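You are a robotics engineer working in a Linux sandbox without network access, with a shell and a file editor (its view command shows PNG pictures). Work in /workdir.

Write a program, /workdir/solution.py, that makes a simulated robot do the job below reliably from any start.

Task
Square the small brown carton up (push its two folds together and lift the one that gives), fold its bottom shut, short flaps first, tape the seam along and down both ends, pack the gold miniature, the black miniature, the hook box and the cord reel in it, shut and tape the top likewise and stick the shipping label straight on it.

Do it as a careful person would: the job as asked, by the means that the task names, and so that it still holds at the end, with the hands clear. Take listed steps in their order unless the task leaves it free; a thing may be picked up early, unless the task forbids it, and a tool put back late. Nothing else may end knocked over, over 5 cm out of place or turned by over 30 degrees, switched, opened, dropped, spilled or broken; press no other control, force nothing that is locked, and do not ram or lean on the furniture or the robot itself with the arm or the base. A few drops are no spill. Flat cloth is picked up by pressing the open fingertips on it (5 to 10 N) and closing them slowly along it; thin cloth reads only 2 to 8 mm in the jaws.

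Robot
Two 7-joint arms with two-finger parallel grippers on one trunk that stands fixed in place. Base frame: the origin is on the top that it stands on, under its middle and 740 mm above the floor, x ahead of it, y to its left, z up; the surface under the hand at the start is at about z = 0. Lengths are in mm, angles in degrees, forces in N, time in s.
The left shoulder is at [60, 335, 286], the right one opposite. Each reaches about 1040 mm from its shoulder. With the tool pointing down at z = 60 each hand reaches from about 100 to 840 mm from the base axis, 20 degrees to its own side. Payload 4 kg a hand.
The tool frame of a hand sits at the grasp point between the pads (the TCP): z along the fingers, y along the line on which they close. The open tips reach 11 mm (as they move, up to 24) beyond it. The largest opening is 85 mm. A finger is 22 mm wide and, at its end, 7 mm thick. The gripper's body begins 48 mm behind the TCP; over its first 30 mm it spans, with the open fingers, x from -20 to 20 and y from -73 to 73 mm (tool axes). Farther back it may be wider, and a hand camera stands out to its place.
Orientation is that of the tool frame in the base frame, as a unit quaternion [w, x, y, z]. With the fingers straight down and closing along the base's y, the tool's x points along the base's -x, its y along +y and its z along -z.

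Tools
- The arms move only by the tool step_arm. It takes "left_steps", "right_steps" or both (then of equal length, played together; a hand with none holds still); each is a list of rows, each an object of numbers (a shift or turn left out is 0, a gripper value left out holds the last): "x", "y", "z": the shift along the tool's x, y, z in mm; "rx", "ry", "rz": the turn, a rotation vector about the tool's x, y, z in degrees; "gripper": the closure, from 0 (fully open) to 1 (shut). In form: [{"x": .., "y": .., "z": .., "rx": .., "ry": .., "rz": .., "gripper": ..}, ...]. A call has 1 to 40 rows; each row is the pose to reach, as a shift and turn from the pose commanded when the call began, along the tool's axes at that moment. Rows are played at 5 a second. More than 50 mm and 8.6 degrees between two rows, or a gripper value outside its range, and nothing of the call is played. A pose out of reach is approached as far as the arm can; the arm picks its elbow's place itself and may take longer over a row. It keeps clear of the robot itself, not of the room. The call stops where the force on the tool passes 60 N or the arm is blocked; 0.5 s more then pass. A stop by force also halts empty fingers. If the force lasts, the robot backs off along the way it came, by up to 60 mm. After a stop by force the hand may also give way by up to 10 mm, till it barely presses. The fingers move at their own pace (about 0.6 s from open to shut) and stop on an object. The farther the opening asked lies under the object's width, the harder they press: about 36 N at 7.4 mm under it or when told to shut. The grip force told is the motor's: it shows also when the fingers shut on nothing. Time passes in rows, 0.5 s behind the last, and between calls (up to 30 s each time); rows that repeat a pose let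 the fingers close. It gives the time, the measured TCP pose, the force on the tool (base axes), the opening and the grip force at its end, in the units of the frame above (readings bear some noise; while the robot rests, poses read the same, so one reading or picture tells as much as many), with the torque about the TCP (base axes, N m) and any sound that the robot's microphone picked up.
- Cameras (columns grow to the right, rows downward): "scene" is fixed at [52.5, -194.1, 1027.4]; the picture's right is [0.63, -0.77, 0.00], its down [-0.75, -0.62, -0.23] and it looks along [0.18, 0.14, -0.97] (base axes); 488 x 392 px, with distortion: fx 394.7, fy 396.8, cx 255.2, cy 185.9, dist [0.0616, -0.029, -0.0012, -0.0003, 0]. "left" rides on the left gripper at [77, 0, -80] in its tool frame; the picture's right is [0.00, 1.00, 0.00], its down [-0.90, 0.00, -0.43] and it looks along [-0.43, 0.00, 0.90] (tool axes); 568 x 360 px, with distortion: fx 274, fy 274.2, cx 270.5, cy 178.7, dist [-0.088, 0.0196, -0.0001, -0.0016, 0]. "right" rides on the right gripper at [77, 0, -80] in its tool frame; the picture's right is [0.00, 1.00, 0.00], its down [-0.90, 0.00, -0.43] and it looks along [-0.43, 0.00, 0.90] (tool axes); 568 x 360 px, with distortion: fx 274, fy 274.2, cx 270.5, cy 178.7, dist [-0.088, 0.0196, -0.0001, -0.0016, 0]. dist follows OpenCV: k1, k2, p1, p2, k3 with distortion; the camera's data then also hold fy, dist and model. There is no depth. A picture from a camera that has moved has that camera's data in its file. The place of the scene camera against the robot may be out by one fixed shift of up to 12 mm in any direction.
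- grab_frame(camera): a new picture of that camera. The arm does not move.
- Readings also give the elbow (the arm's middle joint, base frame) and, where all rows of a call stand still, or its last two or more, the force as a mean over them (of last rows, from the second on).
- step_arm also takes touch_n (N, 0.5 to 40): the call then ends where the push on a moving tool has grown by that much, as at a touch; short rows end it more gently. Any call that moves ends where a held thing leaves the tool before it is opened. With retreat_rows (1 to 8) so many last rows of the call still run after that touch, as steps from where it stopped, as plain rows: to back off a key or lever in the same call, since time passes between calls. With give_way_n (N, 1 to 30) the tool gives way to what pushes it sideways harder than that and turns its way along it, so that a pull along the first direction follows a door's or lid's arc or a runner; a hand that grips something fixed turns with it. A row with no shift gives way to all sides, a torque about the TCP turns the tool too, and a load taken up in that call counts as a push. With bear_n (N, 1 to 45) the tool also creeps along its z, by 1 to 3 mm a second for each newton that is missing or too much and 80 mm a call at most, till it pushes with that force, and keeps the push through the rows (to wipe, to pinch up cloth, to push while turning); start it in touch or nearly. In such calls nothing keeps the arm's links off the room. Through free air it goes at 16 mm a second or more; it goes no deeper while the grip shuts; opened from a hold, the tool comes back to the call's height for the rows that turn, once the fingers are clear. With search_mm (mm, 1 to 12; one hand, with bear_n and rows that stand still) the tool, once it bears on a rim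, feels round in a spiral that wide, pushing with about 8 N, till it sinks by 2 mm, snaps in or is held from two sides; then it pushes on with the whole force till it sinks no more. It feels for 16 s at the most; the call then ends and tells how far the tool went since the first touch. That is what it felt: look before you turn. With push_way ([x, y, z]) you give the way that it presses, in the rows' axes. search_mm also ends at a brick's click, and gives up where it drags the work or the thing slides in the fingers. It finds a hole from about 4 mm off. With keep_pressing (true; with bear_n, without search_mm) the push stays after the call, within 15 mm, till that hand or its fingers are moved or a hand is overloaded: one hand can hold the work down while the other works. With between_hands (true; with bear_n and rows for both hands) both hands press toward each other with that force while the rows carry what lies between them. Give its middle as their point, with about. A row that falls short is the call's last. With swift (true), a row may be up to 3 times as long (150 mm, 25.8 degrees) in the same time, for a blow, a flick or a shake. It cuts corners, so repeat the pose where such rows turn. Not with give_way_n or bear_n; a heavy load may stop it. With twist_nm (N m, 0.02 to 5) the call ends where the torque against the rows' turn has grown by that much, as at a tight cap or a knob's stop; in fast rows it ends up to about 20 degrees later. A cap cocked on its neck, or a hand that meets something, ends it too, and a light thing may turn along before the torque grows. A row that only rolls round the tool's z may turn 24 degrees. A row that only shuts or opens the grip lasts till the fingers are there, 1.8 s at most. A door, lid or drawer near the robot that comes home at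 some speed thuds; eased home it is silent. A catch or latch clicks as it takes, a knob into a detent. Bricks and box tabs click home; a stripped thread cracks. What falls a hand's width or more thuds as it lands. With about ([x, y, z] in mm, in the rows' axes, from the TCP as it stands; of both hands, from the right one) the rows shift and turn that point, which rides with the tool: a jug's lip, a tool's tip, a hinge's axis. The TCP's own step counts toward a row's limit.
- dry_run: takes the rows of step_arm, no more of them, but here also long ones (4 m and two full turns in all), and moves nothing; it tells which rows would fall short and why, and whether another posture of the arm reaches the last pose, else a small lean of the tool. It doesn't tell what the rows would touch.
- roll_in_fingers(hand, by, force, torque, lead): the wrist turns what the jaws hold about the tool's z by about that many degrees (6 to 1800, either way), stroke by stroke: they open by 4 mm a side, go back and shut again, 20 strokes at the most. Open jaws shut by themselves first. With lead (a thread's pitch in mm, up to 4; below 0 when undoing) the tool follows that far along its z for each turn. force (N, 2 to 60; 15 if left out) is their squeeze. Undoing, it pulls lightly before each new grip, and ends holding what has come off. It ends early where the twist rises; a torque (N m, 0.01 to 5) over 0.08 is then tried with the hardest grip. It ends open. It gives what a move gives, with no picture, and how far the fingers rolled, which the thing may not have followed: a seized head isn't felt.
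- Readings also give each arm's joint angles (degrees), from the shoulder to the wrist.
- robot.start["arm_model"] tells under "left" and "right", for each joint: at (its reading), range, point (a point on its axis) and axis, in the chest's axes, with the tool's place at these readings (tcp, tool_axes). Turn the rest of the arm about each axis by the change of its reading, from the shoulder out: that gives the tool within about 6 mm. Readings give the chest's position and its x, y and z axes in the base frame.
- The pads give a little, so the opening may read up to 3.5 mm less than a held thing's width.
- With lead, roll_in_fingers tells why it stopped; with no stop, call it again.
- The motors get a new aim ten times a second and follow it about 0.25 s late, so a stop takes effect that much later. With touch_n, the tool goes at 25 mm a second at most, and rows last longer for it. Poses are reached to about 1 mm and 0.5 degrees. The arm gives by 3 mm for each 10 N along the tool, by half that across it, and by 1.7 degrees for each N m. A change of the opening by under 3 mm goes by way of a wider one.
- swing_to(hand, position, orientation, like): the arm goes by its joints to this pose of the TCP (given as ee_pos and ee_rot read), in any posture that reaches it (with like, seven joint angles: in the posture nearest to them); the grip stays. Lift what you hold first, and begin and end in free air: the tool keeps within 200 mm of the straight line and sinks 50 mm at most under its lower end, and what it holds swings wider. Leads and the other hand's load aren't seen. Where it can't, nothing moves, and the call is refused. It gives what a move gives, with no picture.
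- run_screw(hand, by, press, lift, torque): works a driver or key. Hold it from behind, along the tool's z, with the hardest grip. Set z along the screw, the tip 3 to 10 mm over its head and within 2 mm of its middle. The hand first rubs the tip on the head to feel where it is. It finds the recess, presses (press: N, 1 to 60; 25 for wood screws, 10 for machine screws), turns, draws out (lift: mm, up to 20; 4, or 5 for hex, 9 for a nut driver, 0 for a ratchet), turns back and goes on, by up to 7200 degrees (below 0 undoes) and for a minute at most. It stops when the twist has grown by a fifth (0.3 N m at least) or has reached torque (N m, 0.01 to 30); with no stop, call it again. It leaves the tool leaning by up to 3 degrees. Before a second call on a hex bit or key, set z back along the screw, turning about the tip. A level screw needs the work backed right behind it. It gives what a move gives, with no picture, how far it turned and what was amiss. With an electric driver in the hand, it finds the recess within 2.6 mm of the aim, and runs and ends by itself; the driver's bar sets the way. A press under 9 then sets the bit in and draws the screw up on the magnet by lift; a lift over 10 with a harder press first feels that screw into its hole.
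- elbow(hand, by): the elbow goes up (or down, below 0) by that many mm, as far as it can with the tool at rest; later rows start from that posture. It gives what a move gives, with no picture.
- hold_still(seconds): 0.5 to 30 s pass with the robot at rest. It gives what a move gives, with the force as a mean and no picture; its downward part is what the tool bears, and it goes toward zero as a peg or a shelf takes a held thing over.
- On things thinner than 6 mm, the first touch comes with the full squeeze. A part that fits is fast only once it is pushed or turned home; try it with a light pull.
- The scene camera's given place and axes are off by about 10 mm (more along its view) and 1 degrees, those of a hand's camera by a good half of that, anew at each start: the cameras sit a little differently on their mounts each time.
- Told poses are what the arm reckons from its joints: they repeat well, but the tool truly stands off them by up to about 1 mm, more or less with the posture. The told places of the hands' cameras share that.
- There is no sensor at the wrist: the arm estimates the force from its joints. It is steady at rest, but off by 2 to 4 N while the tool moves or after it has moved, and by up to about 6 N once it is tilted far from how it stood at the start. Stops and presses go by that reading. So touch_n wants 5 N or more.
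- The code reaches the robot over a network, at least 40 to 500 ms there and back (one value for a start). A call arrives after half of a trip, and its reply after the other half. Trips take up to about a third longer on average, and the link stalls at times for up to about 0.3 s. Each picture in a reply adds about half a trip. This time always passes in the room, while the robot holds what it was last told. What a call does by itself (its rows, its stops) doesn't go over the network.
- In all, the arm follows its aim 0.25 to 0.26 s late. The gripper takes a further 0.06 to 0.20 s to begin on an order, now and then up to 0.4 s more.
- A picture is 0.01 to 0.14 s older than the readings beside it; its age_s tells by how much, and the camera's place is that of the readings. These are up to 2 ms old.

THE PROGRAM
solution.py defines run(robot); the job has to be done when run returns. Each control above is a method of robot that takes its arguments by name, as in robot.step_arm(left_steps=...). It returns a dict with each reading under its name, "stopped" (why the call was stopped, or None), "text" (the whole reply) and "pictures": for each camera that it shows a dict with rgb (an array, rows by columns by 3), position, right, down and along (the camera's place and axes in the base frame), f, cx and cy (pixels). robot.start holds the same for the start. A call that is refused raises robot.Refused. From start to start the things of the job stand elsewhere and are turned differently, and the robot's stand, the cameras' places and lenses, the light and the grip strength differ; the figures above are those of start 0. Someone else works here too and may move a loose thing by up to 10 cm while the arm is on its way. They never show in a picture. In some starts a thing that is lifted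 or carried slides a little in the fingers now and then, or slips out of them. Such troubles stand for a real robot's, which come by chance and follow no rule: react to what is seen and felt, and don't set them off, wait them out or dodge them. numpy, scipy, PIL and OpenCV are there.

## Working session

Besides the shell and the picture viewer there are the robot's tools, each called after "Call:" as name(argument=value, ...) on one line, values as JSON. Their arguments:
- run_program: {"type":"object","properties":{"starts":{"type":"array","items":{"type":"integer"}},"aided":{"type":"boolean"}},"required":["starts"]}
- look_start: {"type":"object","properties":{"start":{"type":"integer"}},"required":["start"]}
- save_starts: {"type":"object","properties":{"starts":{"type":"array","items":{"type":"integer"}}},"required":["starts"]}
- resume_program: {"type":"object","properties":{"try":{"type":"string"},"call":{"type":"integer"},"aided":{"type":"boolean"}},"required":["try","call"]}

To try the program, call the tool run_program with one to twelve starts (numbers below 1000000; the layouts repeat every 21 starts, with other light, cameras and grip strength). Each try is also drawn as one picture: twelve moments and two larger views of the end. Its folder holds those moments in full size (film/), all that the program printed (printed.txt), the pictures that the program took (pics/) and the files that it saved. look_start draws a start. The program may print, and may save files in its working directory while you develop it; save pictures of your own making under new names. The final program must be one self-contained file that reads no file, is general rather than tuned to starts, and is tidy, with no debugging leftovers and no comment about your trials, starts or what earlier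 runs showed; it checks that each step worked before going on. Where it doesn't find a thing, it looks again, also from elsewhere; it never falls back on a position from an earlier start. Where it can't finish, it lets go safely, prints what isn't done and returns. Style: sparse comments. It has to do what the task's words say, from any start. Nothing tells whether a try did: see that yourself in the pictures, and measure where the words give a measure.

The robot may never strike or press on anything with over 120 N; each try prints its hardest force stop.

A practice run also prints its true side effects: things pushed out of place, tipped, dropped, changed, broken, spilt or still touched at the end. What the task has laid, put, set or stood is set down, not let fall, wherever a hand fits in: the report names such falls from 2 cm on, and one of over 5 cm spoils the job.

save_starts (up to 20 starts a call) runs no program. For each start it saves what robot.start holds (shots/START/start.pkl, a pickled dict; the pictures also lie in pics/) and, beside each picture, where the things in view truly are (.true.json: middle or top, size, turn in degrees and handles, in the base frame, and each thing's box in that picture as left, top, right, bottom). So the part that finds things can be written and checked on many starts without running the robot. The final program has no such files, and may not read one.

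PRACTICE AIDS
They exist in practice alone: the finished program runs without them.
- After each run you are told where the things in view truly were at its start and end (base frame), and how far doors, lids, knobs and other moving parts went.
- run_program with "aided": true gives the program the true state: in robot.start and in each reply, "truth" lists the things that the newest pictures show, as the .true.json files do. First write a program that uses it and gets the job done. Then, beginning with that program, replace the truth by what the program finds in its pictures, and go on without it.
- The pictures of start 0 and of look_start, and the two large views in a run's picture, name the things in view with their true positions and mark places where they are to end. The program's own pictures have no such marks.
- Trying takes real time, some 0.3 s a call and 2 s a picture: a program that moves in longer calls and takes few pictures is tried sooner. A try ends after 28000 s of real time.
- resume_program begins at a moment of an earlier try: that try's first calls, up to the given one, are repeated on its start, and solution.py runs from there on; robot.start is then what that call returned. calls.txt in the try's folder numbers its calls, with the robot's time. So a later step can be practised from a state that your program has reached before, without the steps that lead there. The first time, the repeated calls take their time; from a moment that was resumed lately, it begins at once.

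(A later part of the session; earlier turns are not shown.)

```bash
cd /workdir && sed -n 300,600p src/p5.py
```

```text
            rig.move(withdraw, within=box, v=25)
        else:
            rig.travel('left', box.put(shifted(near(0, 25), 70 * Z)))
        rig.move([shifted(near(0, 25), 70 * Z), near(0, 20)], within=box, v=25)
        rig.move([near(a) for a in range(0, 91, 5)], within=box, v=8, hold=2)
        rig.move([astride(width, 6) for width in (15, 30, 45, 60, 72, 85)] + [astride(85, -2)], within=box, v=6, hold=2)
        rig.move(right=[shifted(far(90), by) for by in (V(25, 0, 30), V(50, -80, 130))], within=box)
        self.set_height(top)

    def gun_pose(self, gun):
        """The right hand's pose that gives the held gun this pose."""
        return gun[0] + gun[1] @ self.on_gun[0], gun[1] @ self.on_gun[1]

    def fetch_gun(self):
        rig = self.rig
        self.on_gun = ON_GUN

        def hand(gun, z):
            return self.gun_pose((gun.at(z=GUN_Z + z), gun.R))

        self.park('right')
        gun = self.approach('tape gun', find_gun, self.gun, lambda at: {'right': (hand(at, 160), -35)}, 360)
        rig.move(right=hand(gun, 55) + (55,), v=25)
        if not rig.move(right=hand(gun, 0), v=5, touch_n=12) or not 17 < rig.grip('right', 0) < 27:
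            raise Trouble("the tape gun's handle wasn't caught")
        self.hub = hub_in_hand(rig.look('right'), rig.pose('right'), ON_GUN)
        rig.load['right'] = gun_balls(*ON_GUN)
        del rig.things['tape gun']
        rig.move(right=hand(gun, 160), v=25)
        self.park('right')

    def stow_gun(self):
        rig = self.rig

        def hand(z):
            return self.gun_pose((self.gun.at(z=GUN_Z + z), self.gun.R))

        self.park('right')
        rig.travel('right', hand(160), -35)
        rig.move(right=hand(15), v=25)
        rig.move(right=hand(-1), v=3, hold=2)
        rig.load['right'] = NOTHING
        rig.grip('right', 55)
        rig.move(right=hand(160), v=25)
        self.note('tape gun', self.gun)
        self.park('right')

    def tape(self, top):
        """Runs the gun up the left end, along the seam and down the right end, and cuts."""
        rig, box = self.rig, self.box
        end = TUBE[1] / 2

        def gun(y, z, steep):
            return self.gun_pose(gun_at(y, top + z, steep))

        rig.travel('right', box.put(gun(end + 50, 30, 82)), -40 if top > 150 else -20)
        self.hub_now = hub_in_hand(rig.look('right'), rig.pose('right'), ON_GUN)
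        roller = (ROLLER - self.on_gun[0]) @ self.on_gun[1]
        astride = shifted(rig.aim['left'], -4 * Z)
        rig.move(astride, box.put(gun(end + 25, -52, 82)), v=20)
        wall = end + 6
        for _ in range(6):
            rig.move(right=gun(wall, -52, 82), within=box, v=3, hold=2)
            missing = 9 - rig.give('right', roller) @ box.R[:, 1]
            if missing < .7:
                break
            wall -= min(1.2 * missing, 5)
        else:
            raise Trouble("the tape gun didn't meet the carton")
        rig.move(right=[gun(wall, -12, 82), gun(wall + 2, -5, 82)], within=box, v=6)
        corner = [gun(wall - 1 + 9 * np.cos(a), 9 * np.sin(a) - 2, 82) for a in np.radians([22, 45, 67, 90])]
        rig.move(right=corner + [gun(100, 7, 80), gun(85, 7, 78)], within=box, v=4, hold=1)
        rig.move([shifted(astride, box.R @ by) for by in (V(-20, 0, 40), V(-100, -10, 70), V(-120, 100, 90), V(-100, 230, 110))])
        rig.move(right=[gun(40, 7, 70), gun(-40, 7, 55), gun(-95, 7, 40)], within=box, v=8, hold=1)

        def holding(z):
            return touching(V(-55, 60, top + z), frame(V(0, -.3, -1), Y), Z)

        rig.travel('left', box.put(holding(90)))
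        rig.move([holding(40), holding(10)], within=box, v=15)
        rig.move(holding(-8), within=box, v=4, hold=2)
        corner = [gun(-end - 11 * np.sin(a), 11 * np.cos(a) - 3, 20) for a in np.radians([0, 30, 60, 90])]
        rig.move(right=[gun(8 - end, 8, 22)] + corner + [gun(-end - 11, -10, 20), gun(-end - 7, -18, 20), gun(-end - 7, -52, 20)],
                 within=box, v=4, w=4, hold=1)
        rig.move(right=[gun(-end - 8, -52, 50), gun(-end - 10, -52, 58)], within=box, w=3.5, hold=2)
        rig.move(right=[gun(-end - 40, -45, 58), gun(-end - 60, 0, 60)], within=box, v=10)
        rig.move([holding(40), holding(130)[:2] + (85,)], within=box)

    def seal(self, top):
        self.fold_long_flaps(top, self.fold_short_flaps(top))
        self.locate(top, ['right'], [self.rig.look('left')])
        self.fetch_gun()
        self.tape(top)
        self.stow_gun()
        views = self.locate(top)
        self.tabs = [tape_on_end(views, self.box, s) for s in (1, -1)]

    # ---- turning over and packing

    def turn_over(self):
        """The right hand's open fingers turn the carton about the left hand's fingertips."""
        rig, box = self.rig, self.box
        middle, half = box.size[2] / 2, TUBE[1] / 2

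        def hands(at, z, angle, pitch, gap):
            Q = rot(Y, angle)
            return (at.put(touching(z * Z + Q @ (12.5 * Z) + (half + gap) * Y, frame(V(-.35, -.45, -1), Y), Y)),
                    at.put(rolling(z * Z + Q @ (19.5 * Z) - (half + gap) * Y, rot(X, -pitch) @ Q @ frame(Y, -Z), -Y, 85)))

        hover = [shifted(pose, 110 * Z) for pose in hands(box, middle, 0, 25, 25)]
        for hand, pose in zip(HANDS, hover):
            rig.travel(hand, pose)
        rig.move(*hover, hold=2)
        rig.move(*hands(box, middle, 0, 25, 25), v=25)
        rig.move(*hands(box, middle, 0, 25, 2), v=8)
        rig.move(*hands(box, middle, 0, 25, -4), v=3, hold=2)
        self.check_squeeze(box)
        way = [hands(box, middle + (170 - middle) * k, 0, 25 * (1 - k), -4) for k in np.linspace(0, 1, 9)[1:]]
        way += [hands(between(box, self.home, k), 170, 180 * k, 0, -4) for k in np.linspace(0, 1, 31)[1:]]
        way += [hands(self.home, 170 + (middle - 162) * k, 180, 22 * k, -4) for k in np.linspace(0, 1, 9)[1:]]
        rig.both(way, hold=1)
        self.check_squeeze(self.home)
        rig.move(*hands(self.home, middle - 1, 180, 22, -4), v=3, hold=2)
        left, right = hands(self.home, middle, 180, 22, 15)
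        rig.move(left, right, v=4)
        rig.move(shifted(left, 170 * Z), shifted(right, V(20, -40, 70)), v=25)
        self.box = self.home
        self.set_height(WALLS + FLAP)
        self.locate(WALLS - 5)

    def grasp(self, name, item, hold):
        """The hand, its axes and the elbow's swivel that suit best for picking the thing up and putting it in the carton."""
        rig = self.rig
        turns = range(0, 360, 30) if item.size[0] == item.size[1] else (0, 180)
        blocks = [b for key, thing in rig.things.items() for b in thing if key not in (name, 'board')] + ROOM
        options = []
        for hand, turn, swivel in product(HANDS, turns, (0, -20, 20)):
            R = rot(Z, item.yaw + turn) @ DOWN
            (q, margin), (_, above) = (posture(hand, item.at(z=z), R, swivel) for z in (hold, 290))
            A = arm_balls(hand, q, min(item.size[1] + 22, 85))
            room = min([block_gap(A, b) for b in blocks] + [ball_gap(A, MAST), ball_gap(A[:-14], np.vstack([A[-7:], *COLUMNS.values()])) - 25])
            if min(margin, above) > 3 and room > -2:
                effort = .2 * abs(q[6] - rig.joints(hand)[6]) + abs(swivel) - 20 * SIDE[hand]
                options.append((8 * min(room, 15) + 5 * min(margin, above, 15) - effort, hand, R, swivel))
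        if not options:
            raise Trouble(f'neither hand can get at the {name}')
        return max(options, key=lambda o: o[0])[1:]

    def pack_one(self, name):
        rig, box = self.rig, self.box
        item = self.items[name]
        width, height = item.size[1:]
        hold = height - 8 if height > 60 else reach(width) + 3
        spot = packing_place(name, item.size, hold, list(self.packed.values()))
        hand, R, swivel = self.grasp(name, item, hold)
        self.park(other(hand))
        rig.travel(hand, (ground(item.c, 290), R), swivel)
        rig.go(hand, (item.at(z=hold + 110), R, 85), hold=1)
        seen = self.item_finder(name, [(item.size, item.c[2])])([rig.look(hand)], item.c, 12)
        if not seen or np.linalg.norm(seen.c - item.c) > 12:
            rig.go(hand, (ground(item.c, 290), R))
            raise Slipped(f"the {name} isn't where it was")
        if item.size[0] != item.size[1]:
            R = rot(Z, wrap(seen.yaw - item.yaw, 180)) @ R
        rig.go(hand, (seen.at(z=height + 30), R, min(width + 22, 85)), v=25, hold=1)
        if not rig.go(hand, (seen.at(z=hold), R), v=5, touch_n=10) or abs(rig.grip(hand, width - 9) - width + 1) > 4:
            rig.grip(hand, min(width + 22, 85))
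            rig.go(hand, (ground(item.c, 290), R))
            raise Slipped(f"the {name} wasn't caught")
        del rig.things[name]
        rig.load[hand] = np.array([(x, 0, hold - width / 2, width * .6) for x in np.linspace(-.5, .5, 5) * (item.size[0] - width)])
        over = WALLS + FLAP + 30 + hold
        rig.go(hand, [(seen.at(z=hold + 15), R), (ground(seen.c, over), R)], v=35)
        p, R = box.put(spot.put((hold * Z, DOWN)))
        rig.travel(hand, (ground(p, over), R))
        rig.go(hand, (p + 25 * Z, R), v=25)
        rig.go(hand, (p - 1.5 * Z, R), v=3, touch_n=8)
        if rig.width(hand) < width - 5:
            raise Slipped(f'the {name} slipped out of the {hand} hand')
        rig.load[hand] = NOTHING
        rig.grip(hand, min(width + 8, 85))
        rig.go(hand, [(p + 45 * Z, R), (box.at(spot.c[0] / 2, spot.c[1], 260), R)], v=25)
        self.packed[name] = spot
        del self.items[name]

    def find_again(self, name, near):
        """Looks for a thing that has been moved or has fallen, in the carton too."""
        self.rig.things.pop(name, None)
        lies = list(product(ways_to_lie(name), (0, BOARD[2])))
        item = self.seek(name, self.item_finder(name, lies), 'left', near, 120)
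        if self.box.distance(item.at(z=20)) < 0:
            self.packed[name] = Block((item.c - self.box.c) @ self.box.R, item.yaw - self.box.yaw, item.size)
            del self.items[name]
        else:
            self.note(name, item)

    def pack(self):
        rig = self.rig
        for name in ITEMS:
            for _ in range(6):
                if name in self.packed:
                    break
                try:
                    self.pack_one(name)
                except Slipped as slip:
                    print(slip)
                    near = self.items[name].c
                    for hand in HANDS:
                        if len(rig.load[hand]):
                            near, rig.load[hand] = (near + rig.pose(hand)[0]) / 2, NOTHING
                            rig.go(hand, (ground(rig.aim[hand][0], 290), rig.aim[hand][1]))
                        rig.grip(hand, 85)
                    self.park('right')
                    self.find_again(name, near)
            if name not in self.packed:
                raise Trouble(f"the {name} couldn't be packed")
        self.locate(WALLS - 5)

    # ---- the label

    def stick_label(self):
        rig, box = self.rig, self.box
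        top, length = box.size[2], LABEL[0]
        self.note('label', self.seek('label', find_label, 'right', self.label.c, 20))
        rig.travel('right', (V(380, -560, 330), DOWN))
        label = self.label

        def edge(x, z, width, y=0):
            return pinching(V(x - length / 2, y, z), width)

        rig.travel('left', label.put(edge(0, 120, 30, 70)))
        rig.move([edge(0, 100, 30, 70), edge(-14, 25, 30, 10), edge(-12, -2, 30)], within=label, v=25, hold=1)
        rig.move([edge(0, 0, 30), edge(3, 8, 30), edge(10, 20, 30)], within=label, v=3, hold=1)
        rig.move([edge(10, 20, width) for width in (24, 18, 12, 6, 0)], within=label, hold=3)
        rig.move([edge(x, z, 0) for x, z in ((14, 30), (25, 55), (35, 85), (40, 115), (40, 170))], within=label, v=5, hold=2)
        goal = Block(box.at(-48, 0, top), box.yaw - 90, LABEL)

        def laying(lying, z=0, width=0):
            """The hand when that much of the label, from its free end, lies on the carton."""
            rest = length - lying
            return pinching(V(length / 2 - lying - rest * .545, 0, rest * .84 + z), width)

        rig.move(laying(0, 50), within=goal, v=15, w=4, hold=3)
        rig.look('right')
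        rig.move(laying(0, 8), within=goal, v=10, hold=3)
        rig.move([laying(s) for s in (0, 45, 88)], within=goal, v=4, hold=2)

        def pressing(x, y, z):
            return touching(V(x, y, z), frame(V(-.2, -.35, -1), X), Z)

        rig.travel('right', goal.put(pressing(15, 0, 90)))
        rig.look('right')
        rig.move(right=[pressing(15, 0, 40), pressing(15, 0, 10)], within=goal, v=15)
        rig.move(right=pressing(15, 0, -4), within=goal, v=3, hold=2)
        rig.move(laying(88, 0, 20), within=goal, hold=3)
        rig.move([shifted(laying(88, 0, 20), by) for by in (V(-25, 0, 0), V(-60, 0, 10))], within=goal, v=4, hold=1)
        rig.move(shifted(laying(88, 0, 20), V(-80, 0, 120)), pressing(15, 0, 120), within=goal)
        rig.look('right')
        self.park('left')
        for y in (0, -20, 20, -36, 36):
            rig.move(right=[pressing(45, y, 15), pressing(45, y, -4)], within=goal, v=10)
            rig.move(right=[pressing(-54, y, -4), pressing(-54, y, 15)], within=goal, v=10)
        rig.move(right=pressing(0, 0, 150), within=goal)
        self.view_box('right')


def run(robot):
    job = Job(robot)
    steps = job.steps()
    for k, (_, step) in enumerate(steps):
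        try:
            step()
        except Trouble as trouble:
            print(f"Stopped: {trouble}. Not done: {', '.join(name for name, _ in steps[k:])}.")
            return
```

```bash
cd /workdir && cat src/p1.py src/p2.py
```

```text
# ---------------------------------------------------------------- pictures

BENCH = -55, 395  # the near edge (x) and the left edge (y) of the bench


class View:
    """A picture of a hand camera. mount holds the camera's true turn and shift against its told place."""

    def __init__(self, picture, mount):
        self.rgb = np.asarray(picture['rgb'], np.uint8)
        self.K = np.array([[picture['f'], 0, picture['cx']], [0, picture.get('fy', picture['f']), picture['cy']], [0, 0, 1]])
        self.dist = V(*picture.get('dist', [0] * 5))
        self.told = V(*picture['position']), np.column_stack([picture[k] for k in ('right', 'down', 'along')])
        self.mount = mount
        self.hidden = np.zeros(self.rgb.shape[:2], np.uint8)
        self.maps = {}

    def logs(self):
        return np.log(cv2.GaussianBlur(np.float32(self.rgb), (0, 0), .8) + 4)

    def sort_colours(self, table):
        """table: the log colour of the table top as this camera sees it."""
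        L = self.logs() - np.float32(table)
        red, light, blue = L[..., 0] - L[..., 1], L[..., 1], L[..., 2] - L[..., 1]
        green = (red < .085) & (red > -.15) & (blue > -.2) & (blue < .085)
        if green.mean() > .05:
            light = light - np.median(light[green])
        glare = (light > .4) & (red > .04)
        self.tint = red, blue
        self.maps = {name: np.float32(m) for name, m in dict(
            table=green,
            solid=~green,
            card=(red > .17) & (red < .8) & (blue < -.03),
            yellow=(blue < -.56) & (red < .62) | glare & (blue < .03) & (red < .3) & (light > .42),
            dark=(light < -.08) & (red > .05) & (red < .3) & (blue > -.06) & (blue < .3),
            blue=blue > .3,
            white=(light > .25) & (blue > 0) & (red > .04) & (red < .25),
            red=(red > .72) & (blue > -.33)).items()}

    def sample(self, image, pixels, outside=0):
        at = np.float32(pixels).reshape(pixels.shape[0], -1, 2)
        return cv2.remap(image, at, None, cv2.INTER_LINEAR, borderValue=outside)

    def unseen(self, pixels):
        return self.sample(np.float32(self.hidden), pixels, 1) > .01

    def pose(self):
        p, R = self.told
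        return p + R @ self.mount[3:], R @ rmat(self.mount[:3])

    def pixels(self, P):
        p, R = self.pose()
        Q = (P - p) @ R
        x, y = (Q[..., i] / np.maximum(Q[..., 2], 1) for i in (0, 1))
        k1, k2, p1, p2, k3 = self.dist
        r = np.minimum(x * x + y * y, 2.2)
        s = 1 + r * (k1 + r * (k2 + r * k3))
        return np.stack([self.K[0, 0] * (x * s + 2 * p1 * x * y + p2 * (r + 2 * x * x)) + self.K[0, 2],
                         self.K[1, 1] * (y * s + p1 * (r + 2 * y * y) + 2 * p2 * x * y) + self.K[1, 2]], -1)

    def own_rays(self, pixels):
        xy = cv2.undistortPoints(np.float64(pixels).reshape(-1, 1, 2), self.K, self.dist)[:, 0]
        return unit(np.c_[xy, np.ones(len(xy))])

    def hide(self, balls):
        p, R = self.pose()
        for ball in balls:
            d = ball[:3] - p
            if d @ R[:, 2] > ball[3] + 5:
                A = frame(d, R[:, 0] + 1e-3)
                r = ball[3] / np.sqrt(max(1 - (ball[3] / np.linalg.norm(d)) ** 2, .1))
                t = np.linspace(0, 2 * np.pi, 12, endpoint=False)[:, None]
                rim = self.pixels(ball[:3] + r * (np.cos(t) * A[:, 0] + np.sin(t) * A[:, 1]))
                cv2.fillConvexPoly(self.hidden, cv2.convexHull(np.clip(rim, -3000, 3000).astype(np.int32)), 1)


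def calibrate(views, mounts):
    """Finds the cameras' mounts from features that several views share; returns where the features are."""
    sift = cv2.SIFT_create(contrastThreshold=.012)
    found = []
    for v in views:
        grey = cv2.cvtColor(v.rgb, cv2.COLOR_RGB2GRAY)
        keys, marks = sift.detectAndCompute(cv2.normalize(grey, None, 0, 255, cv2.NORM_MINMAX), 1 - v.hidden)
        # OpenCV's SIFT reports its points a quarter of a pixel too far right and down.
        found.append((v.own_rays(np.array([k.pt for k in keys]) - .25), marks))
    tracks = {}
    for i, j in combinations(range(len(views)), 2):
        (pi, Ri), (pj, Rj) = views[i].pose(), views[j].pose()
        a, b = found[i][0] @ Ri.T, found[j][0] @ Rj.T
        near = np.abs(unit(np.cross(a, pj - pi)) @ b.T) < .06
        cost = np.sqrt(np.maximum((found[i][1] ** 2).sum(1)[:, None] + (found[j][1] ** 2).sum(1) - 2 * found[i][1] @ found[j][1].T, 0))
        cost[~near] = 1e4
        two = np.partition(cost, 1, axis=1)
        for m, n in enumerate(cost.argmin(1)):
            if two[m, 0] < min(.7 * two[m, 1], 230) and cost[:, n].argmin() == m:
                track = tracks.setdefault((i, m), {(i, m)}) | tracks.setdefault((j, n), {(j, n)})
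                tracks.update(dict.fromkeys(track, track))
    tracks = sorted({tuple(sorted(t)) for t in tracks.values() if len({i for i, _ in t}) == len(t)})
    track, view = np.array([(k, i) for k, t in enumerate(tracks) for i, _ in t]).T
    rays = np.array([found[i][0][m] for t in tracks for i, m in t])
    prior = np.tile([.5, .5, .5, 4, 4, 4], len(mounts))
    points = np.zeros((len(tracks), 3))

    def misses(x):
        for k, mount in enumerate(mounts):
            mount[:] = x[6 * k:6 * k + 6]
        p, R = (np.array(a)[view] for a in zip(*[v.pose() for v in views]))
        d = np.einsum('nij,nj->ni', R, rays)
        M = np.eye(3) - d[:, :, None] * d[:, None]
        A, B = np.tile(1e-9 * np.eye(3), (len(tracks), 1, 1)), np.zeros((len(tracks), 3, 1))
        np.add.at(A, track, M)
        np.add.at(B, track, M @ p[..., None])
        points[:] = np.linalg.solve(A, B)[:, :, 0]
        return 274 * (unit(points[track] - p) - d)

    x, good = np.zeros(len(prior)), np.ones(len(track), bool)
    for limit in (8, 2.5, 1.2, .9):
        bad = track[np.linalg.norm(misses(x), axis=1) > limit]
        good = ~np.isin(track, bad)
        x = least_squares(lambda x: np.r_[misses(x)[good].ravel(), .5 * x / prior], x, x_scale=prior,
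                          loss='soft_l1', f_scale=limit / 4, max_nfev=15).x
    misses(x)
    return points[np.unique(track[good])]


def table_colour(views):
    L = np.concatenate([v.logs()[v.hidden == 0][::7] for v in views])
    tint = L[:, [0, 2]] - L[:, 1:2]
    count, a, b = np.histogram2d(*tint.T, bins=(50, 60), range=((-.38, .12), (-.5, .1)))
    i, j = np.unravel_index(cv2.GaussianBlur(count, (0, 0), 2).argmax(), count.shape)
    return np.median(L[np.linalg.norm(tint - (a[i], b[j]), axis=1) < .06], axis=0)


def search(views, colour, size, z, centre, radius, yaws, against=None):
    """Places for a level rectangle of that colour at height z, the best first: middle, yaw and score (1 at most)."""
    step = 6. if max(size) > 200 else 3.
    n = int((radius + max(size) / 2 + 16) / step)
    u = np.arange(-n, n + 1) * step
    P = V(centre[0], centre[1], z) + u[:, None, None] * Y + u[None, :, None] * X
    on_bench = (P[..., 0] > BENCH[0]) & (P[..., 1] < BENCH[1])
    votes, count, rim = 0, 0, 0
    for v in views:
        pixels = v.pixels(P)
        seen = np.float32(~v.unseen(pixels) & on_bench)
        hit = v.sample(v.maps[colour], pixels)
        votes = votes + seen * (hit - (v.sample(v.maps[against], pixels) if against else 1 - hit))
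        rim, count = rim + seen * hit, count + seen
    votes, rim = (np.float32(m / np.maximum(count, min(len(views), 2) * .7)) for m in (votes, rim))
    inner, outer = (tuple(int(round((s + d) / step / 2 - .5)) * 2 + 1 for s in size[:2]) for d in (0, 8 * step))
    scores = []
    for yaw in yaws:
        M = cv2.getRotationMatrix2D((n, n), float(yaw), 1)
        a, b = (cv2.warpAffine(m, M, m.shape) for m in (votes, rim))
        ring = (cv2.blur(b, outer) * np.prod(outer) - cv2.blur(b, inner) * np.prod(inner)) / (np.prod(outer) - np.prod(inner))
        scores.append(cv2.warpAffine(np.float32(cv2.blur(a, inner) - .7 * ring), M, a.shape, flags=cv2.WARP_INVERSE_MAP))
    best, turn = np.where(np.hypot(u[:, None], u) <= radius, np.max(scores, 0), -9), np.argmax(scores, 0)
    places = []
    while len(places) < 4 and best.max() > -.5:
        at = np.unravel_index(best.argmax(), best.shape)
        places.append((ground(P[at]), yaws[turn[at]], best[at]))
        best[np.linalg.norm(P - P[at], axis=2) < .45 * max(size[:2])] = -9
    return places


def oblong(length, width, x=0., y=0.):
    return np.array([(1, -1), (1, 1), (-1, 1), (-1, -1)]) * (length / 2, width / 2) + (x, y)


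def circle(radius, x=0., y=0.):
    t = np.linspace(0, 2 * np.pi, 24, endpoint=False)
    return radius * 1.005 * np.c_[np.cos(t), np.sin(t)] + (x, y)


def contour(plan, low, high, eye, edges):
    """Points and directions along the outline of a prism seen from eye, all in the prism's frame."""
    A, B = plan, np.roll(plan, -1, 0)
    facing = (B - A)[:, 1] * (eye[0] - A[:, 0]) - (B - A)[:, 0] * (eye[1] - A[:, 1]) > 0
    lines = [(V(*a, low if f else high), V(*b, low if f else high)) for a, b, f in zip(A, B, facing)
             if ('foot' if f else 'top') in edges]
    if high - low > 20 and 'side' in edges:
        lines += [(V(*a, low), V(*a, high)) for a, f, g in zip(A, facing, np.roll(facing, 1)) if f != g]
    points = [(a + (b - a) * t, unit(b - a)) for a, b in lines
              for t in np.linspace(0, 1, int(np.clip(np.linalg.norm(b - a) / 4, 1, 30)) + 2)[1:-1]]
    return np.array(points).reshape(-1, 2, 3).transpose(1, 0, 2)


def find_edges(view, colour, against, P, D, middle, span):
    """For outline points P with directions D: where the picture has the edge, its normal, whether found and seen."""
    at = view.pixels(P)
    normal = unit((view.pixels(P + D) - at) @ np.array([[0, 1], [-1, 0]]) + 1e-9)
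    normal *= np.sign(((at - view.pixels(middle)) * normal).sum(1))[:, None]
    s = np.arange(-span - 5, span + 5.1, .5)
    pixels = at[:, None] + s[:, None] * normal[:, None]
    inside = view.sample(view.maps[colour], pixels)
    outside = view.sample(view.maps[against], pixels) if against else 1 - inside
    unseen = view.unseen(pixels)
    inside, outside = (cv2.blur(m * ~unseen, (5, 1)) for m in (inside, outside))
    rgb = view.sample(np.float32(view.rgb), pixels)
    slope = np.linalg.norm(np.roll(rgb, 1, 1) - np.roll(rgb, -1, 1), axis=2)
    step = (np.roll(inside, 5, 1) * np.roll(outside, -5, 1))[:, 10:-10]
    k = (step * (1 + np.sqrt(slope[:, 10:-10])) * (1 - .3 * np.abs(s[10:-10]) / span)).argmax(1)
    rows = np.arange(len(P))[:, None]
    window = k[:, None] + 10 + np.arange(-3, 4)
    weight = slope[rows, window] ** 2 + 1e-6
    offset = (weight * s[window]).sum(1) / weight.sum(1)
    seen = ~unseen[:, len(s) // 2 - 6:len(s) // 2 + 7].any(1)
    return at + offset[:, None] * normal, normal, seen & (step[rows[:, 0], k] > .55), seen


def fit(views, parts, c, yaw, spans=(10, 5, 3), edges=('top', 'foot', 'side')):
    """Fits prisms (plan, low, high, colour, background) to the views: place, yaw and the share of the outline found."""
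    x = V(c[0], c[1], yaw)
    for span in spans:
        found, total = [], 0
        c, R = ground(x), rot(Z, x[2])
        for v, (plan, low, high, colour, against) in product(views, parts):
            P, D = contour(plan, low, high, R.T @ (v.pose()[0] - c), edges)
            if len(P):
                middle = c + R @ V(*plan.mean(0), (low + high) / 2)
                at, normal, ok, seen = find_edges(v, colour, against, c + P @ R.T, D @ R.T, middle, span)
                found.append((v, P[ok], at[ok], normal[ok]))
                total += seen.sum()
        if sum(len(f[1]) for f in found) < 12:
            return c, x[2], 0.

        def misses(y):
            return np.concatenate([((v.pixels(ground(y) + P @ rot(Z, y[2]).T) - at) * normal).sum(1) for v, P, at, normal in found])

        x0 = x
        x = least_squares(lambda y: np.r_[misses(y), .05 * (y - x0)], x, loss='cauchy', f_scale=span / 4).x
    return ground(x), x[2], (np.abs(misses(x)) < 1.5).sum() / total


# ---------------------------------------------------------------- the things

FLAT, TUBE = (293, 406, 12), (197, 228, 291)
WALLS, FLAP = 105, 94
LABEL, LABEL_Z = (114, 91, 1), 75
BOARD = (130, 270, 11)
HUB, ROLLER = V(36, 9, 24), V(141.5, -50.5, 0)
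GUN_Z = 29
ITEMS = {'gold miniature': ('yellow', (105, 24, 80)), 'black miniature': ('dark', (105, 24, 80)),
         'hook box': ('yellow', (70, 45, 26)), 'cord reel': ('blue', (52, 52, 37))}


def best_fit(views, parts, places, least, edges=('top', 'foot', 'side')):
    fits = [fit(views, parts, c, yaw, edges=edges) + (score,) for c, yaw, score in places]
    fits = [f for f in fits if f[2] >= least]
    return max(fits, key=lambda f: f[2] + f[3]) if fits else None


def find_flat(views, near, radius):
    places = search(views, 'card', FLAT, 9, near, radius, range(-88, 90, 4), 'table')[:2]
    found = best_fit(views, [(oblong(*FLAT[:2]), 0, FLAT[2], 'card', 'table')], places, .35)
    return found and Block(found[0], wrap(found[1], 180), FLAT)


def find_label(views, near, radius):
    places = search(views, 'white', LABEL, LABEL_Z, near, radius, range(-90, 90, 5), 'table')
    found = best_fit(views, [(oblong(*LABEL[:2]), LABEL_Z, LABEL_Z, 'white', None)], places, .7)
    return found and Block(ground(found[0], LABEL_Z), wrap(found[1], 180), LABEL)


def find_gun(views, near, radius):
    top = GUN_Z + HUB[2]
    places = []
    for hub, _, score in search(views, 'red', (58, 58), top, near, radius + 40, [0, 45])[:2]:
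        for handle, _, more in search(views, 'red', (120, 20), GUN_Z + 14, hub, 150, range(0, 180, 4)):
            if abs(np.linalg.norm(hub - handle) - 128) < 25:
                yaw = heading(hub - handle) - 11.7
                places.append((hub - rot(Z, yaw) @ ground(HUB), yaw, score + more))
    parts = [(circle(37, *HUB[:2]), top, top, 'red', None), (oblong(124, 20.5, -90, -17), GUN_Z - 14, GUN_Z + 14, 'red', None)]
    found = best_fit(views, parts, places, .55)
    return found and Block(found[0], wrap(found[1]), (307, 125, 58))


def find_board(views, near, radius):
    places = search(views, 'card', BOARD, BOARD[2], near, radius, range(0, 180, 4), 'table')[:2]
    found = best_fit(views, [(oblong(*BOARD[:2]), 0, BOARD[2], 'card', 'table')], places, .35)
    return found and Block(found[0], found[1], BOARD)


def find_leaflet(points):
    """The leaflet, which leans back by 30 degrees, as a stack of blocks, from the features on its front."""
    P = points[(points[:, 0] > 400) & (points[:, 2] > 12) & (points[:, 2] < 265)]
    foot = P[:, 0] - .577 * P[:, 2]
    tries = [(np.abs(foot - x - k * P[:, 1]) < 6, x, k) for x in range(380, 600, 4) for k in np.arange(-.4, .4, .02)]
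    on, x, k = max(tries, key=lambda t: t[0].sum())
    if on.sum() < 25:
        return None
    k, x = np.polyfit(P[on, 1], foot[on], 1)
    ends = np.percentile(P[on, 1], [1, 99])
    front = Block((x + k * ends.mean(), ends.mean(), 0), -np.degrees(np.arctan(k)), (0, 0, 0))
    length = max(440, 820 - np.ptp(ends))
    return [front.part(96 + 13 * n, 0, (192 - 26 * n, length, 45), 45 * n) for n in range(6)]


def find_item(views, name, near, radius, others, lies):
    """lies: pairs of a size, as the thing may lie, and the height of what it may lie on."""
    colour, results = ITEMS[name][0], []
    for size, z in lies:
        upright_reel = name == 'cord reel' and size[2] < 40
        places = search(views, colour, (46, 46) if upright_reel else size, z + size[2], near, radius,
                        [0, 45] if upright_reel else range(0, 180, 6))
        places = [p for p in places if all(b.distance(ground(p[0], z + size[2] / 2)) > 8 for b in others)]
        part = (circle(26), z + 37, z + 37) if upright_reel else (oblong(*size[:2]), z, z + size[2])
        found = best_fit(views, [part + (colour, None)], places, .3)
        if found:
            results.append((found[2] + found[3], Block(ground(found[0], z), found[1], size)))
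    return max(results, key=lambda r: r[0])[1] if results else None


def find_box(views, guess, height, edges, radius):
    """The standing carton near where it should be, from the outline of its lowest height mm."""
    parts = [(oblong(*TUBE[:2]), 0, height, 'solid', 'table')]
    shifts = np.linspace(-radius, radius, int(radius / 20) + 2)
    fits = [fit(views, parts, guess.at(x, y), guess.yaw, (14, 7, 3), edges) for x, y in [(0, 0)] + list(product(shifts, shifts))]
    c, yaw, share = max(fits, key=lambda f: f[2])
    return Block(c, yaw, guess.size) if share >= .4 else None


def tape_on_end(views, box, side):
    """How much more orange the upper middle of an end wall is than the card beside it."""
    x, z = np.meshgrid([-10, 0, 10, -60, -45, 45, 60], box.size[2] - np.arange(10, 33, 4))
    P = box.c + np.stack([x, 0 * x + side * TUBE[1] / 2, z], -1) @ box.R.T
    view = max(views, key=lambda v: side * unit(v.pose()[0] - P[0, 0]) @ box.R[:, 1])
    red, blue = (view.sample(tint, view.pixels(P)) for tint in view.tint)
    orange = red - blue
    return np.median(orange[:, :3], 1) - np.median(orange[:, 3:], 1)


def hub_in_hand(view, tool, on_gun):
    """Shift (x, y, z) and pitch of the tape gun against the way in which it should lie in the hand."""
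    G = tool[1] @ on_gun[1].T
    rim = np.c_[circle(37, *HUB[:2]), np.full(24, HUB[2])]

    def moved(P, x):
        return tool[0] + ((P - on_gun[0]) @ rot(Y, x[3]).T + x[:3]) @ G.T

    x = np.zeros(4)
    for span in (30, 12, 5, 3):
        P = moved(rim, x)
        at, normal, ok, seen = find_edges(view, 'red', None, P, unit(np.roll(P, 1, 0) - np.roll(P, -1, 0)), P.mean(0), span)
        if ok.sum() < 8:
            return None
        x = least_squares(lambda y: np.r_[((view.pixels(moved(rim, y)) - at) * normal).sum(1)[ok], .05 * y], x, loss='cauchy', f_scale=span / 4).x
    return x
```

```bash
cd /workdir && cat dev/post.py dev/build.py dev/lg.sh dev/mont.py dev/lastpic.sh dev/simall.sh dev/sim2.py
```

```text
# ================= development harness
import pickle, base64, traceback, sys, time as _time
np.set_printoptions(precision=1, suppress=True, linewidth=200)
STATE = FIRST = None; LAST = None; SIM = globals().get('SIM', False)
_log = open('log.txt', 'w')
def log(*a):
    _log.write(' '.join(' '.join(str(x).split()).replace('[ ', '[').replace(' ]', ']') for x in a) + '\n'); _log.flush()
def _truth(r):
    out = []
    for t in r.get('truth', []):
        nm = t['name']
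        if nm.startswith('small brown'):
            nm = nm[19:]
            if nm == 'inside': out.append(f"in{t['top']}/{t['yaw']}")
            elif nm == '' and 'yaw' in t: out.append(f"body{t['centre']}/{t['yaw']}/{t.get('tilt')}")
            elif nm == 'left wall': out.append(f"W={t['now']:.0f}")
            elif 'flap' in nm and abs(t['now']) > 2.5: out.append(f"{nm[0]}{nm.split()[1][0].upper()}={t['now']:.0f}")
        elif 'centre' in t and 'yaw' in t:
            k = (tuple(t['centre']), t['yaw'], t.get('tilt'))
            if _seen.get(nm) != k: out.append(f"{nm}{t['centre']}/{t['yaw']}/{t.get('tilt')}"); _seen[nm] = k
    s = ' '.join(sorted(out)).replace('.0', '').replace(', ', ',')
    if s and s != _seen.get(0): log('      T', s)
    _seen[0] = s
_seen = {}
class Spy:
    def __init__(s, r): s.r, s.start, s.Refused, s.n = r, r.start, r.Refused, 0
    def __getattr__(s, name):
        def call(**k):
            s.n += 1
            try: r = getattr(s.r, name)(**k)
            except s.Refused as e: log(s.n, 'REFUSED', name, e); raise
            if name == 'grab_frame': log(s.n, 'picture', k['camera']); _truth(r)
            for line in r.get('text', '').split('\n'):
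                if 'short' in line or 'reach' in line: log(s.n, 'SHORT', line[-200:])
            if r.get('sound'): log(s.n, 'SOUND', r['sound'])
            if r.get('stopped') and 'changed by' not in r['stopped']: log(s.n, 'STOP', r['stopped'][:110])
            return r
        return call
def _where():
    f = sys._getframe(2)
    while f and type(f.f_locals.get('self')).__name__ != 'Job': f = f.f_back
    return f'{f.f_code.co_name}:{f.f_lineno}' if f else ''
def _show(rig, h, tag):
    l = rig.last
    log(rig.robot.n, f"{l['time']:.0f}s", tag, h[0], np.round(rig.pose(h)[0]).astype(int), 'd', rig.give(h), 'F', np.round(l[h + '_force']).astype(int), 'w', round(rig.width(h), 1), *(['q', np.round(rig.joints(h)).astype(int)] if 'travel' in tag else []))
_move, _travel, _note = Rig.move, Rig.travel, Job.note
def move(rig, left=None, right=None, **k):
    w = _where()
    if SIM: rig.robot.r.tag = w
    try: r = _move(rig, left, right, **k)
    finally:
        for h, x in zip(HANDS, (left, right)):
            if x is not None: _show(rig, h, w + (' TOUCH' if rig.last['stopped'] else ''))
        _truth(rig.last)
    return r
def travel(rig, h, *a):
    w = _where()
    if SIM: rig.robot.r.tag = w + '*'
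    try: _travel(rig, h, *a)
    finally: _show(rig, h, w + ' travel')
def note(job, name, b): log('   note', name, b.c, round(b.yaw, 1), b.size); _note(job, name, b)
Rig.move, Rig.travel, Job.note = move, travel, note
def _tell(name, show=lambda r: r):
    f = globals()[name]
    def g(*a, **k):
        r = f(*a, **k); log('   =', name, *([r.c, round(r.yaw, 1), r.size, 'q', _Q[-1:]] if isinstance(r, Block) else [show(r)])); return r
    globals()[name] = g
_Q = []; _fit = fit
def fit(*a, **k):
    r = _fit(*a, **k); _Q.append(round(float(r[2]), 2)); return r
for _n in ('find_flat', 'find_label', 'find_gun', 'find_item', 'find_box', 'hub_in_hand'): _tell(_n)
_tell('tape_on_end', lambda r: r * 100); _tell('plan_rise', lambda r: f'{r[0].knots[0]} {r[0].knots[3]} {r[1]:.1f}')
_tell('calibrate', len)
def _flat(x):
    if isinstance(x, Block): return ('Block', x.c, x.yaw, x.size)
    if isinstance(x, Rise): return ('Rise', x.x, x.fold, x.z)
    if isinstance(x, dict): return {k: _flat(v) for k, v in x.items()}
    return [_flat(v) for v in x] if isinstance(x, list) else x
def _unflat(x):
    if isinstance(x, tuple) and len(x) == 4 and isinstance(x[0], str) and x[0] == 'Block': return Block(*x[1:])
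    if isinstance(x, tuple) and len(x) == 4 and isinstance(x[0], str) and x[0] == 'Rise':
        r = Rise(x[1]); r.fold, r.z = x[2:]; return r
    if isinstance(x, dict): return {k: _unflat(v) for k, v in x.items()}
    return [_unflat(v) for v in x] if isinstance(x, list) else x
def save(job, name):
    if not SIM:
        pickle.dump((_flat({k: v for k, v in vars(job).items() if k != 'rig'}), _flat({k: v for k, v in vars(job.rig).items() if k not in ('robot', 'random', 'last')}), {k: v for k, v in job.rig.last.items() if k not in ('pictures', 'truth')}, job.rig.robot.n), open(f'state_{name}_{job.rig.robot.n}.pkl', 'wb'))
def load(robot):
    spy = Spy(robot)
    if not STATE: return Job(spy)
    a, b, last, spy.n = pickle.loads(base64.b64decode(STATE))
    if 'left_ee_pos' not in robot.start: spy.start = last
    job = Job(spy); vars(job).update(_unflat(a)); vars(job.rig).update(_unflat(b)); return job
def _saving(name):
    f = getattr(Job, name)
    def g(job, *a): save(job, name + ''.join(str(x) for x in a if isinstance(x, int))); return f(job, *a)
    setattr(Job, name, g)
_saving('tape')
def run(robot):
    job = load(robot); _truth(robot.start)
    try:
        if 'custom' in globals(): return custom(job, job.rig)
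        for k, (name, step) in list(enumerate(job.steps()))[int(FIRST or 0):LAST]:
            log('==', k, name); save(job, k); step()
        log('== finished'); save(job, 'end')
    except Trouble as e: log('TROUBLE', e); print('TROUBLE', name, e); SIM or robot.grab_frame(camera='scene')
    except Exception: log(traceback.format_exc()); print(traceback.format_exc()[-600:])
"""build.py [final | dev [run_dir step]] [extra.py]"""
import sys, glob, base64, os
src = ''.join(open(f).read() for f in sorted(glob.glob('/workdir/src/p?.py')))
a = sys.argv[1:]
if a[0] != 'final':
    src += open('/workdir/dev/post.py').read()
    if len(a) > 2 and not a[1].endswith('.py'):
        d = glob.glob(f'/workdir/runs/{a[1]}*')[0]; f = glob.glob(f'{d}/state_{a[2]}_*.pkl')[0]
        print(os.path.basename(d), 'call', f.split('_')[-1][:-4])
        src += f"\nSTATE = {base64.b64encode(open(f, 'rb').read())!r}\nFIRST = {a[2]!r}\n"
    if a[-1].endswith('.py'): src += open(a[-1]).read()
open('/workdir/solution.py', 'w').write(src)
#!/bin/bash
# lg.sh [run prefix] [from pattern] : compact log without travel lines
d=$(ls -d /workdir/runs/${1}* | tail -1); echo $d
awk -v p="${2:-.}" '$0 ~ p {on=1} on' $d/log.txt | grep -v " travel \| picture \|   note\|^note" | sed -E 's/^([0-9]+) [0-9]+s /\1 /; s/ d \[-?0\.[0-9]? -?0\.[0-9]? -?0\.[0-9]?\]//; s/\. / /g; s/\.\]/]/g; s/ w (0\.0|85\.[0-9])//' | cut -c1-${3:-130}
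import sys, cv2, numpy as np, glob, os
# usage: mont.py out cols scale [flip] files...
out, cols, sc = sys.argv[1], int(sys.argv[2]), float(sys.argv[3])
fs = sys.argv[4:]; flip = fs[0] == 'flip'
if flip: fs = fs[1:]
ims = []
for f in fs:
    im = cv2.imread(f)
    if flip and 'scene' not in f: im = im[::-1, ::-1]
    im = cv2.resize(im, None, fx=sc, fy=sc, interpolation=cv2.INTER_CUBIC if sc > 1 else cv2.INTER_AREA)
    cv2.putText(im, os.path.basename(f)[:-4], (4, 16), 0, 0.5, (0, 255, 255), 1)
    ims.append(im)
H = max(i.shape[0] for i in ims); W = max(i.shape[1] for i in ims)
rows = -(-len(ims) // cols)
M = np.zeros((H * rows, W * cols, 3), np.uint8)
for k, im in enumerate(ims):
    r, c = divmod(k, cols); M[r * H:r * H + im.shape[0], c * W:c * W + im.shape[1]] = im
cv2.imwrite(out, M)
#!/bin/bash
# usage: lastpic.sh cols scale pattern count [flip]
d=$(ls -d /workdir/runs/* | tail -1); python3 /workdir/dev/mont.py /workdir/m0.png $1 $2 $5 $(ls $d/pics/*$3*.png | tail -$4)
#!/bin/bash
cd /workdir; L=${@:-$(seq 0 19)}
for i in $L; do echo $i; done | xargs -P 2 -I{} sh -c 'Q=1 OMP_NUM_THREADS=1 python3 dev/sim2.py {} > /tmp/out{}.txt 2>&1'
for i in $L; do cat /tmp/out$i.txt | tail -4 | cut -c1-420; done
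"""sim2.py starts... : solution.py (dev build) on the kinematic stand-in, with true places instead of pictures."""
import sys, os, time; sys.path.insert(0, '/workdir/dev')
from sim import *
from lay import carton
src = open('/workdir/solution.py').read(); os.makedirs(f'/tmp/s{sys.argv[1]}', exist_ok=True); os.chdir(f'/tmp/s{sys.argv[1]}')
from scene import true_things
VERBOSE = len(sys.argv) == 2 and not os.environ.get('Q')
for i in map(int, sys.argv[1:]):
    g = {'SIM': True}; exec(src, g); f = Fake(i, VERBOSE); B = g['Block']; V = g['V']; Rig, Job = g['Rig'], g['Job']
    T, leaf = true_things(g, i)
    if os.environ.get('LAST'): g['LAST'] = int(os.environ['LAST'])
    class Pic:
        def sort_colours(s, t): pass
    Rig.view = lambda *a: Pic(); Rig.look = lambda *a: Pic()
    g['calibrate'] = g['table_colour'] = lambda *a: 0
    g['find_flat'] = lambda *a: job[0].flat or T['carton']; g['find_label'] = lambda *a: T['label']; g['find_gun'] = lambda *a: T['tape gun']
    g['find_board'] = lambda *a: T['board']; g['find_item'] = lambda v, n, *a: T[n]; g['find_leaflet'] = lambda p: leaf
    g['find_box'] = lambda v, guess, *a: guess; g['hub_in_hand'] = lambda *a: np.zeros(4); g['tape_on_end'] = lambda *a: np.ones(6)
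    name = lambda k=2: sys._getframe(k).f_code.co_name
    give, move, grip, width = Rig.give, Rig.move, Rig.grip, Rig.width
    Rig.give = lambda s, h, *p: give(s, h, *p) if name() in ('move', '_show') else V(0, 9 if p else 5 * g['SIDE'][h], 0) + V(3, 0, 0) * (h == 'left')
    def mv(s, left=None, right=None, **k):
        if name() == 'lift_fold' and k.get('touch_n') in (6, 8):
            p, R = s.aim['left']; move(s, (p - V(0, 0, 9) if k['touch_n'] == 6 else p - 14 * k['within'].R[:, 1], R)); return False
        return move(s, left, right, **k)
    Rig.move = mv
    Rig.grip = lambda s, h, w: (grip(s, h, 22 if w == 0 else w + 9 * (w + 9 in (24, 45, 52))), width(s, h))[1]
    Rig.width = lambda s, h: max(width(s, h), 2)
    check = f.check; fixed = {k: f.obs[k] for k in ('table', 'rwall', 'bwall', 'cabinet')}; job = []
    init = Job.__init__
    def init2(s, r): init(s, r); job.append(s)
    Job.__init__ = init2
    def chk(hands):
        rig = job[0].rig; f.obs = dict(fixed); f.carton = None
        f.obs['mast'] = lambda P: np.minimum(g['BRACKET'].distance(P), (np.linalg.norm(P[:, None] - g['MAST'][:, :3], axis=2) - g['MAST'][:, 3]).min(1))
        for n, bl in rig.things.items():
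            if n == 'carton':
                if f.tag.endswith('*'): f.obs[n] = bl[0].distance
            elif not (n == 'tape gun' and 'gun' in f.tag or n in ('label', 'feeder') and 'label' in f.tag or n in g['ITEMS'] and 'pack' in f.tag or n == 'board' and 'pack' in f.tag):
                f.obs[n] = lambda P, bl=bl: np.min([b.distance(P) for b in bl], 0)
        f.load = {h: x for h, x in rig.load.items() if len(x)}; check(hands)
    f.check = chk; t = time.time(); g['run'](f)
    W = {}
    for (tg, k), v in f.worst.items():
        if v < 6: key = tg.split(':')[0] + '*' * tg.endswith('*'), k; W[key] = min(W.get(key, (99,)), (v, tg.split(':')[-1]))
    print(i, f'{f.t:.0f}s cpu {time.time()-t:.0f}', *[l.strip()[11:] for l in open('log.txt') if '= plan_rise' in l][-1:], *[f'{t}{v[1]}:{k}={v[0]:.0f}' for (t, k), v in W.items()])
```

```bash
cd /workdir && dev/lg.sh 049 . 170 | tail -50; tail -5 runs/049_start12/calls.txt | cut -c1-400; cat /tmp/e.py
```

```text
/workdir/runs/049_start12
T W=2 black miniature[300,243,51]/51/0 body[115,-71,2]/-90/0 carton leaflet[540,-166,133]/-90/0 cord reel[354,200,30]/51/0 gold miniature[250,284,51]/51/0 hook box[415,15
== 1 square the carton up
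= plan_rise [153.1 -149.3 -11.4] [188.6 -142.9 -24.9] 14.8
32 hover_over_flat:1100 l [150 -146 141] F [0 -1 0]
T W=2 body[115,-71,2]/-90/0 in[70,-71,99]/-90
T W=2 in[70,-71,99]/-90 red tape gun[130,-481,29]/5/0
T W=2 in[70,-71,99]/-90
= find_flat [114.3 -167.9 0] 0.1 [293 406 12] q [0.55]
35 slide:1113 l [149 -146 35] F [0 1 0]
36 slide:1114 l [150 -148 23] d [0.3 -1.6 6.1] F [0 2 14] w 86.1
37 slide:1116 l [191 -137 121] F [0 0 0]
T W=2 in[118,-53,99]/-98
= find_flat [149.3 -153.8 0] -7.2 [293 406 12] q [0.89]
= plan_rise [149.3 -153.8 -7.2] [188.6 -142.8 -24.9] 14.8
44 hover_over_flat:1100 l [196 41 159] F [0 -1 1] w 45.2
44 hover_over_flat:1100 r [170 -382 156] F [0 2 0]
T W=2 body[162,-59,2]/-98/0 in[118,-53,99]/-98
= find_flat [150.3 -150.6 0] -7.1 [293 406 12] q [0.42]
47 lift_fold:1135 l [195 41 50] F [0 0 1] w 45.2
47 lift_fold:1135 r [170 -382 46] F [1 4 -1]
48 lift_fold:1136 l [195 41 38] F [0 0 2] w 45.2
48 lift_fold:1136 r [171 -382 26] F [0 2 -1]
49 lift_fold:1138 TOUCH l [195 42 29] F [0 -1 3] w 45.2
50 lift_fold:1142 l [196 41 30] F [0 -1 1] w 45.2
50 lift_fold:1142 r [172 -374 26] F [0 1 -1]
51 lift_fold:1143 TOUCH l [194 29 29] F [0 1 1] w 45.5
T W=2 body[162,-61,2]/-97/0 in[117,-56,99]/-97
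52 lift_fold:1146 l [191 30 28] d [-1.4 9.7 -1.2] F [2 18 2] w 49.1
52 lift_fold:1146 r [174 -372 27] d [1.6 -6.8 0.4] F [-1 -18 -1]
T W=2 body[160,-58,2]/-97/0 in[116,-53,99]/-97
53 lift_fold:1147 l [192 31 58] d [-1.4 8.6 -2.1] F [0 16 -2] w 48.9
53 lift_fold:1147 r [174 -371 26] d [1.4 -5.7 -0.5] F [-1 -16 -3]
T W=6 body[160,-57,19]/-97/6 in[111,-61,113]/-97
54 square:1162 l [284 12 200] d [2.3 2.1 1.9] F [2 5 5] w 46.0
54 square:1162 r [173 -298 26] d [0.3 -2.2 -0.8] F [-1 -3 -2]
T W=53 body[244,-26,87]/-115/51 in[172,-75,149]/-115
55 square:1165 l [289 18 244] d [2.2 0.3 5] F [-1 -1 8] w 48.4
55 square:1165 r [229 -168 26] d [0.1 -1.2 -1.4] F [-1 -2 -3]
T W=97 body[276,39,113]/65/92 in[194,-29,110]/65
56 STOP stopped in row 3 (left hand): the held thing left the tool; the commanded pose is now the measured one
56 square:1166 TOUCH r [222 -187 59] F [0 2 0]
T W=92 body[276,39,114]/66/92 in[194,-29,110]/66
Traceback (most recent call last): File "solution.py", line 1645, in run log('==', k, name); save(job, k); step() ~~~~^^ File "solution.py", line 1166, in square rig.move
52 120.1 s step_arm
53 121.9 s step_arm
54 129.7 s step_arm
55 134.7 s step_arm
56 135.7 s step_arm
LAST = 4
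```

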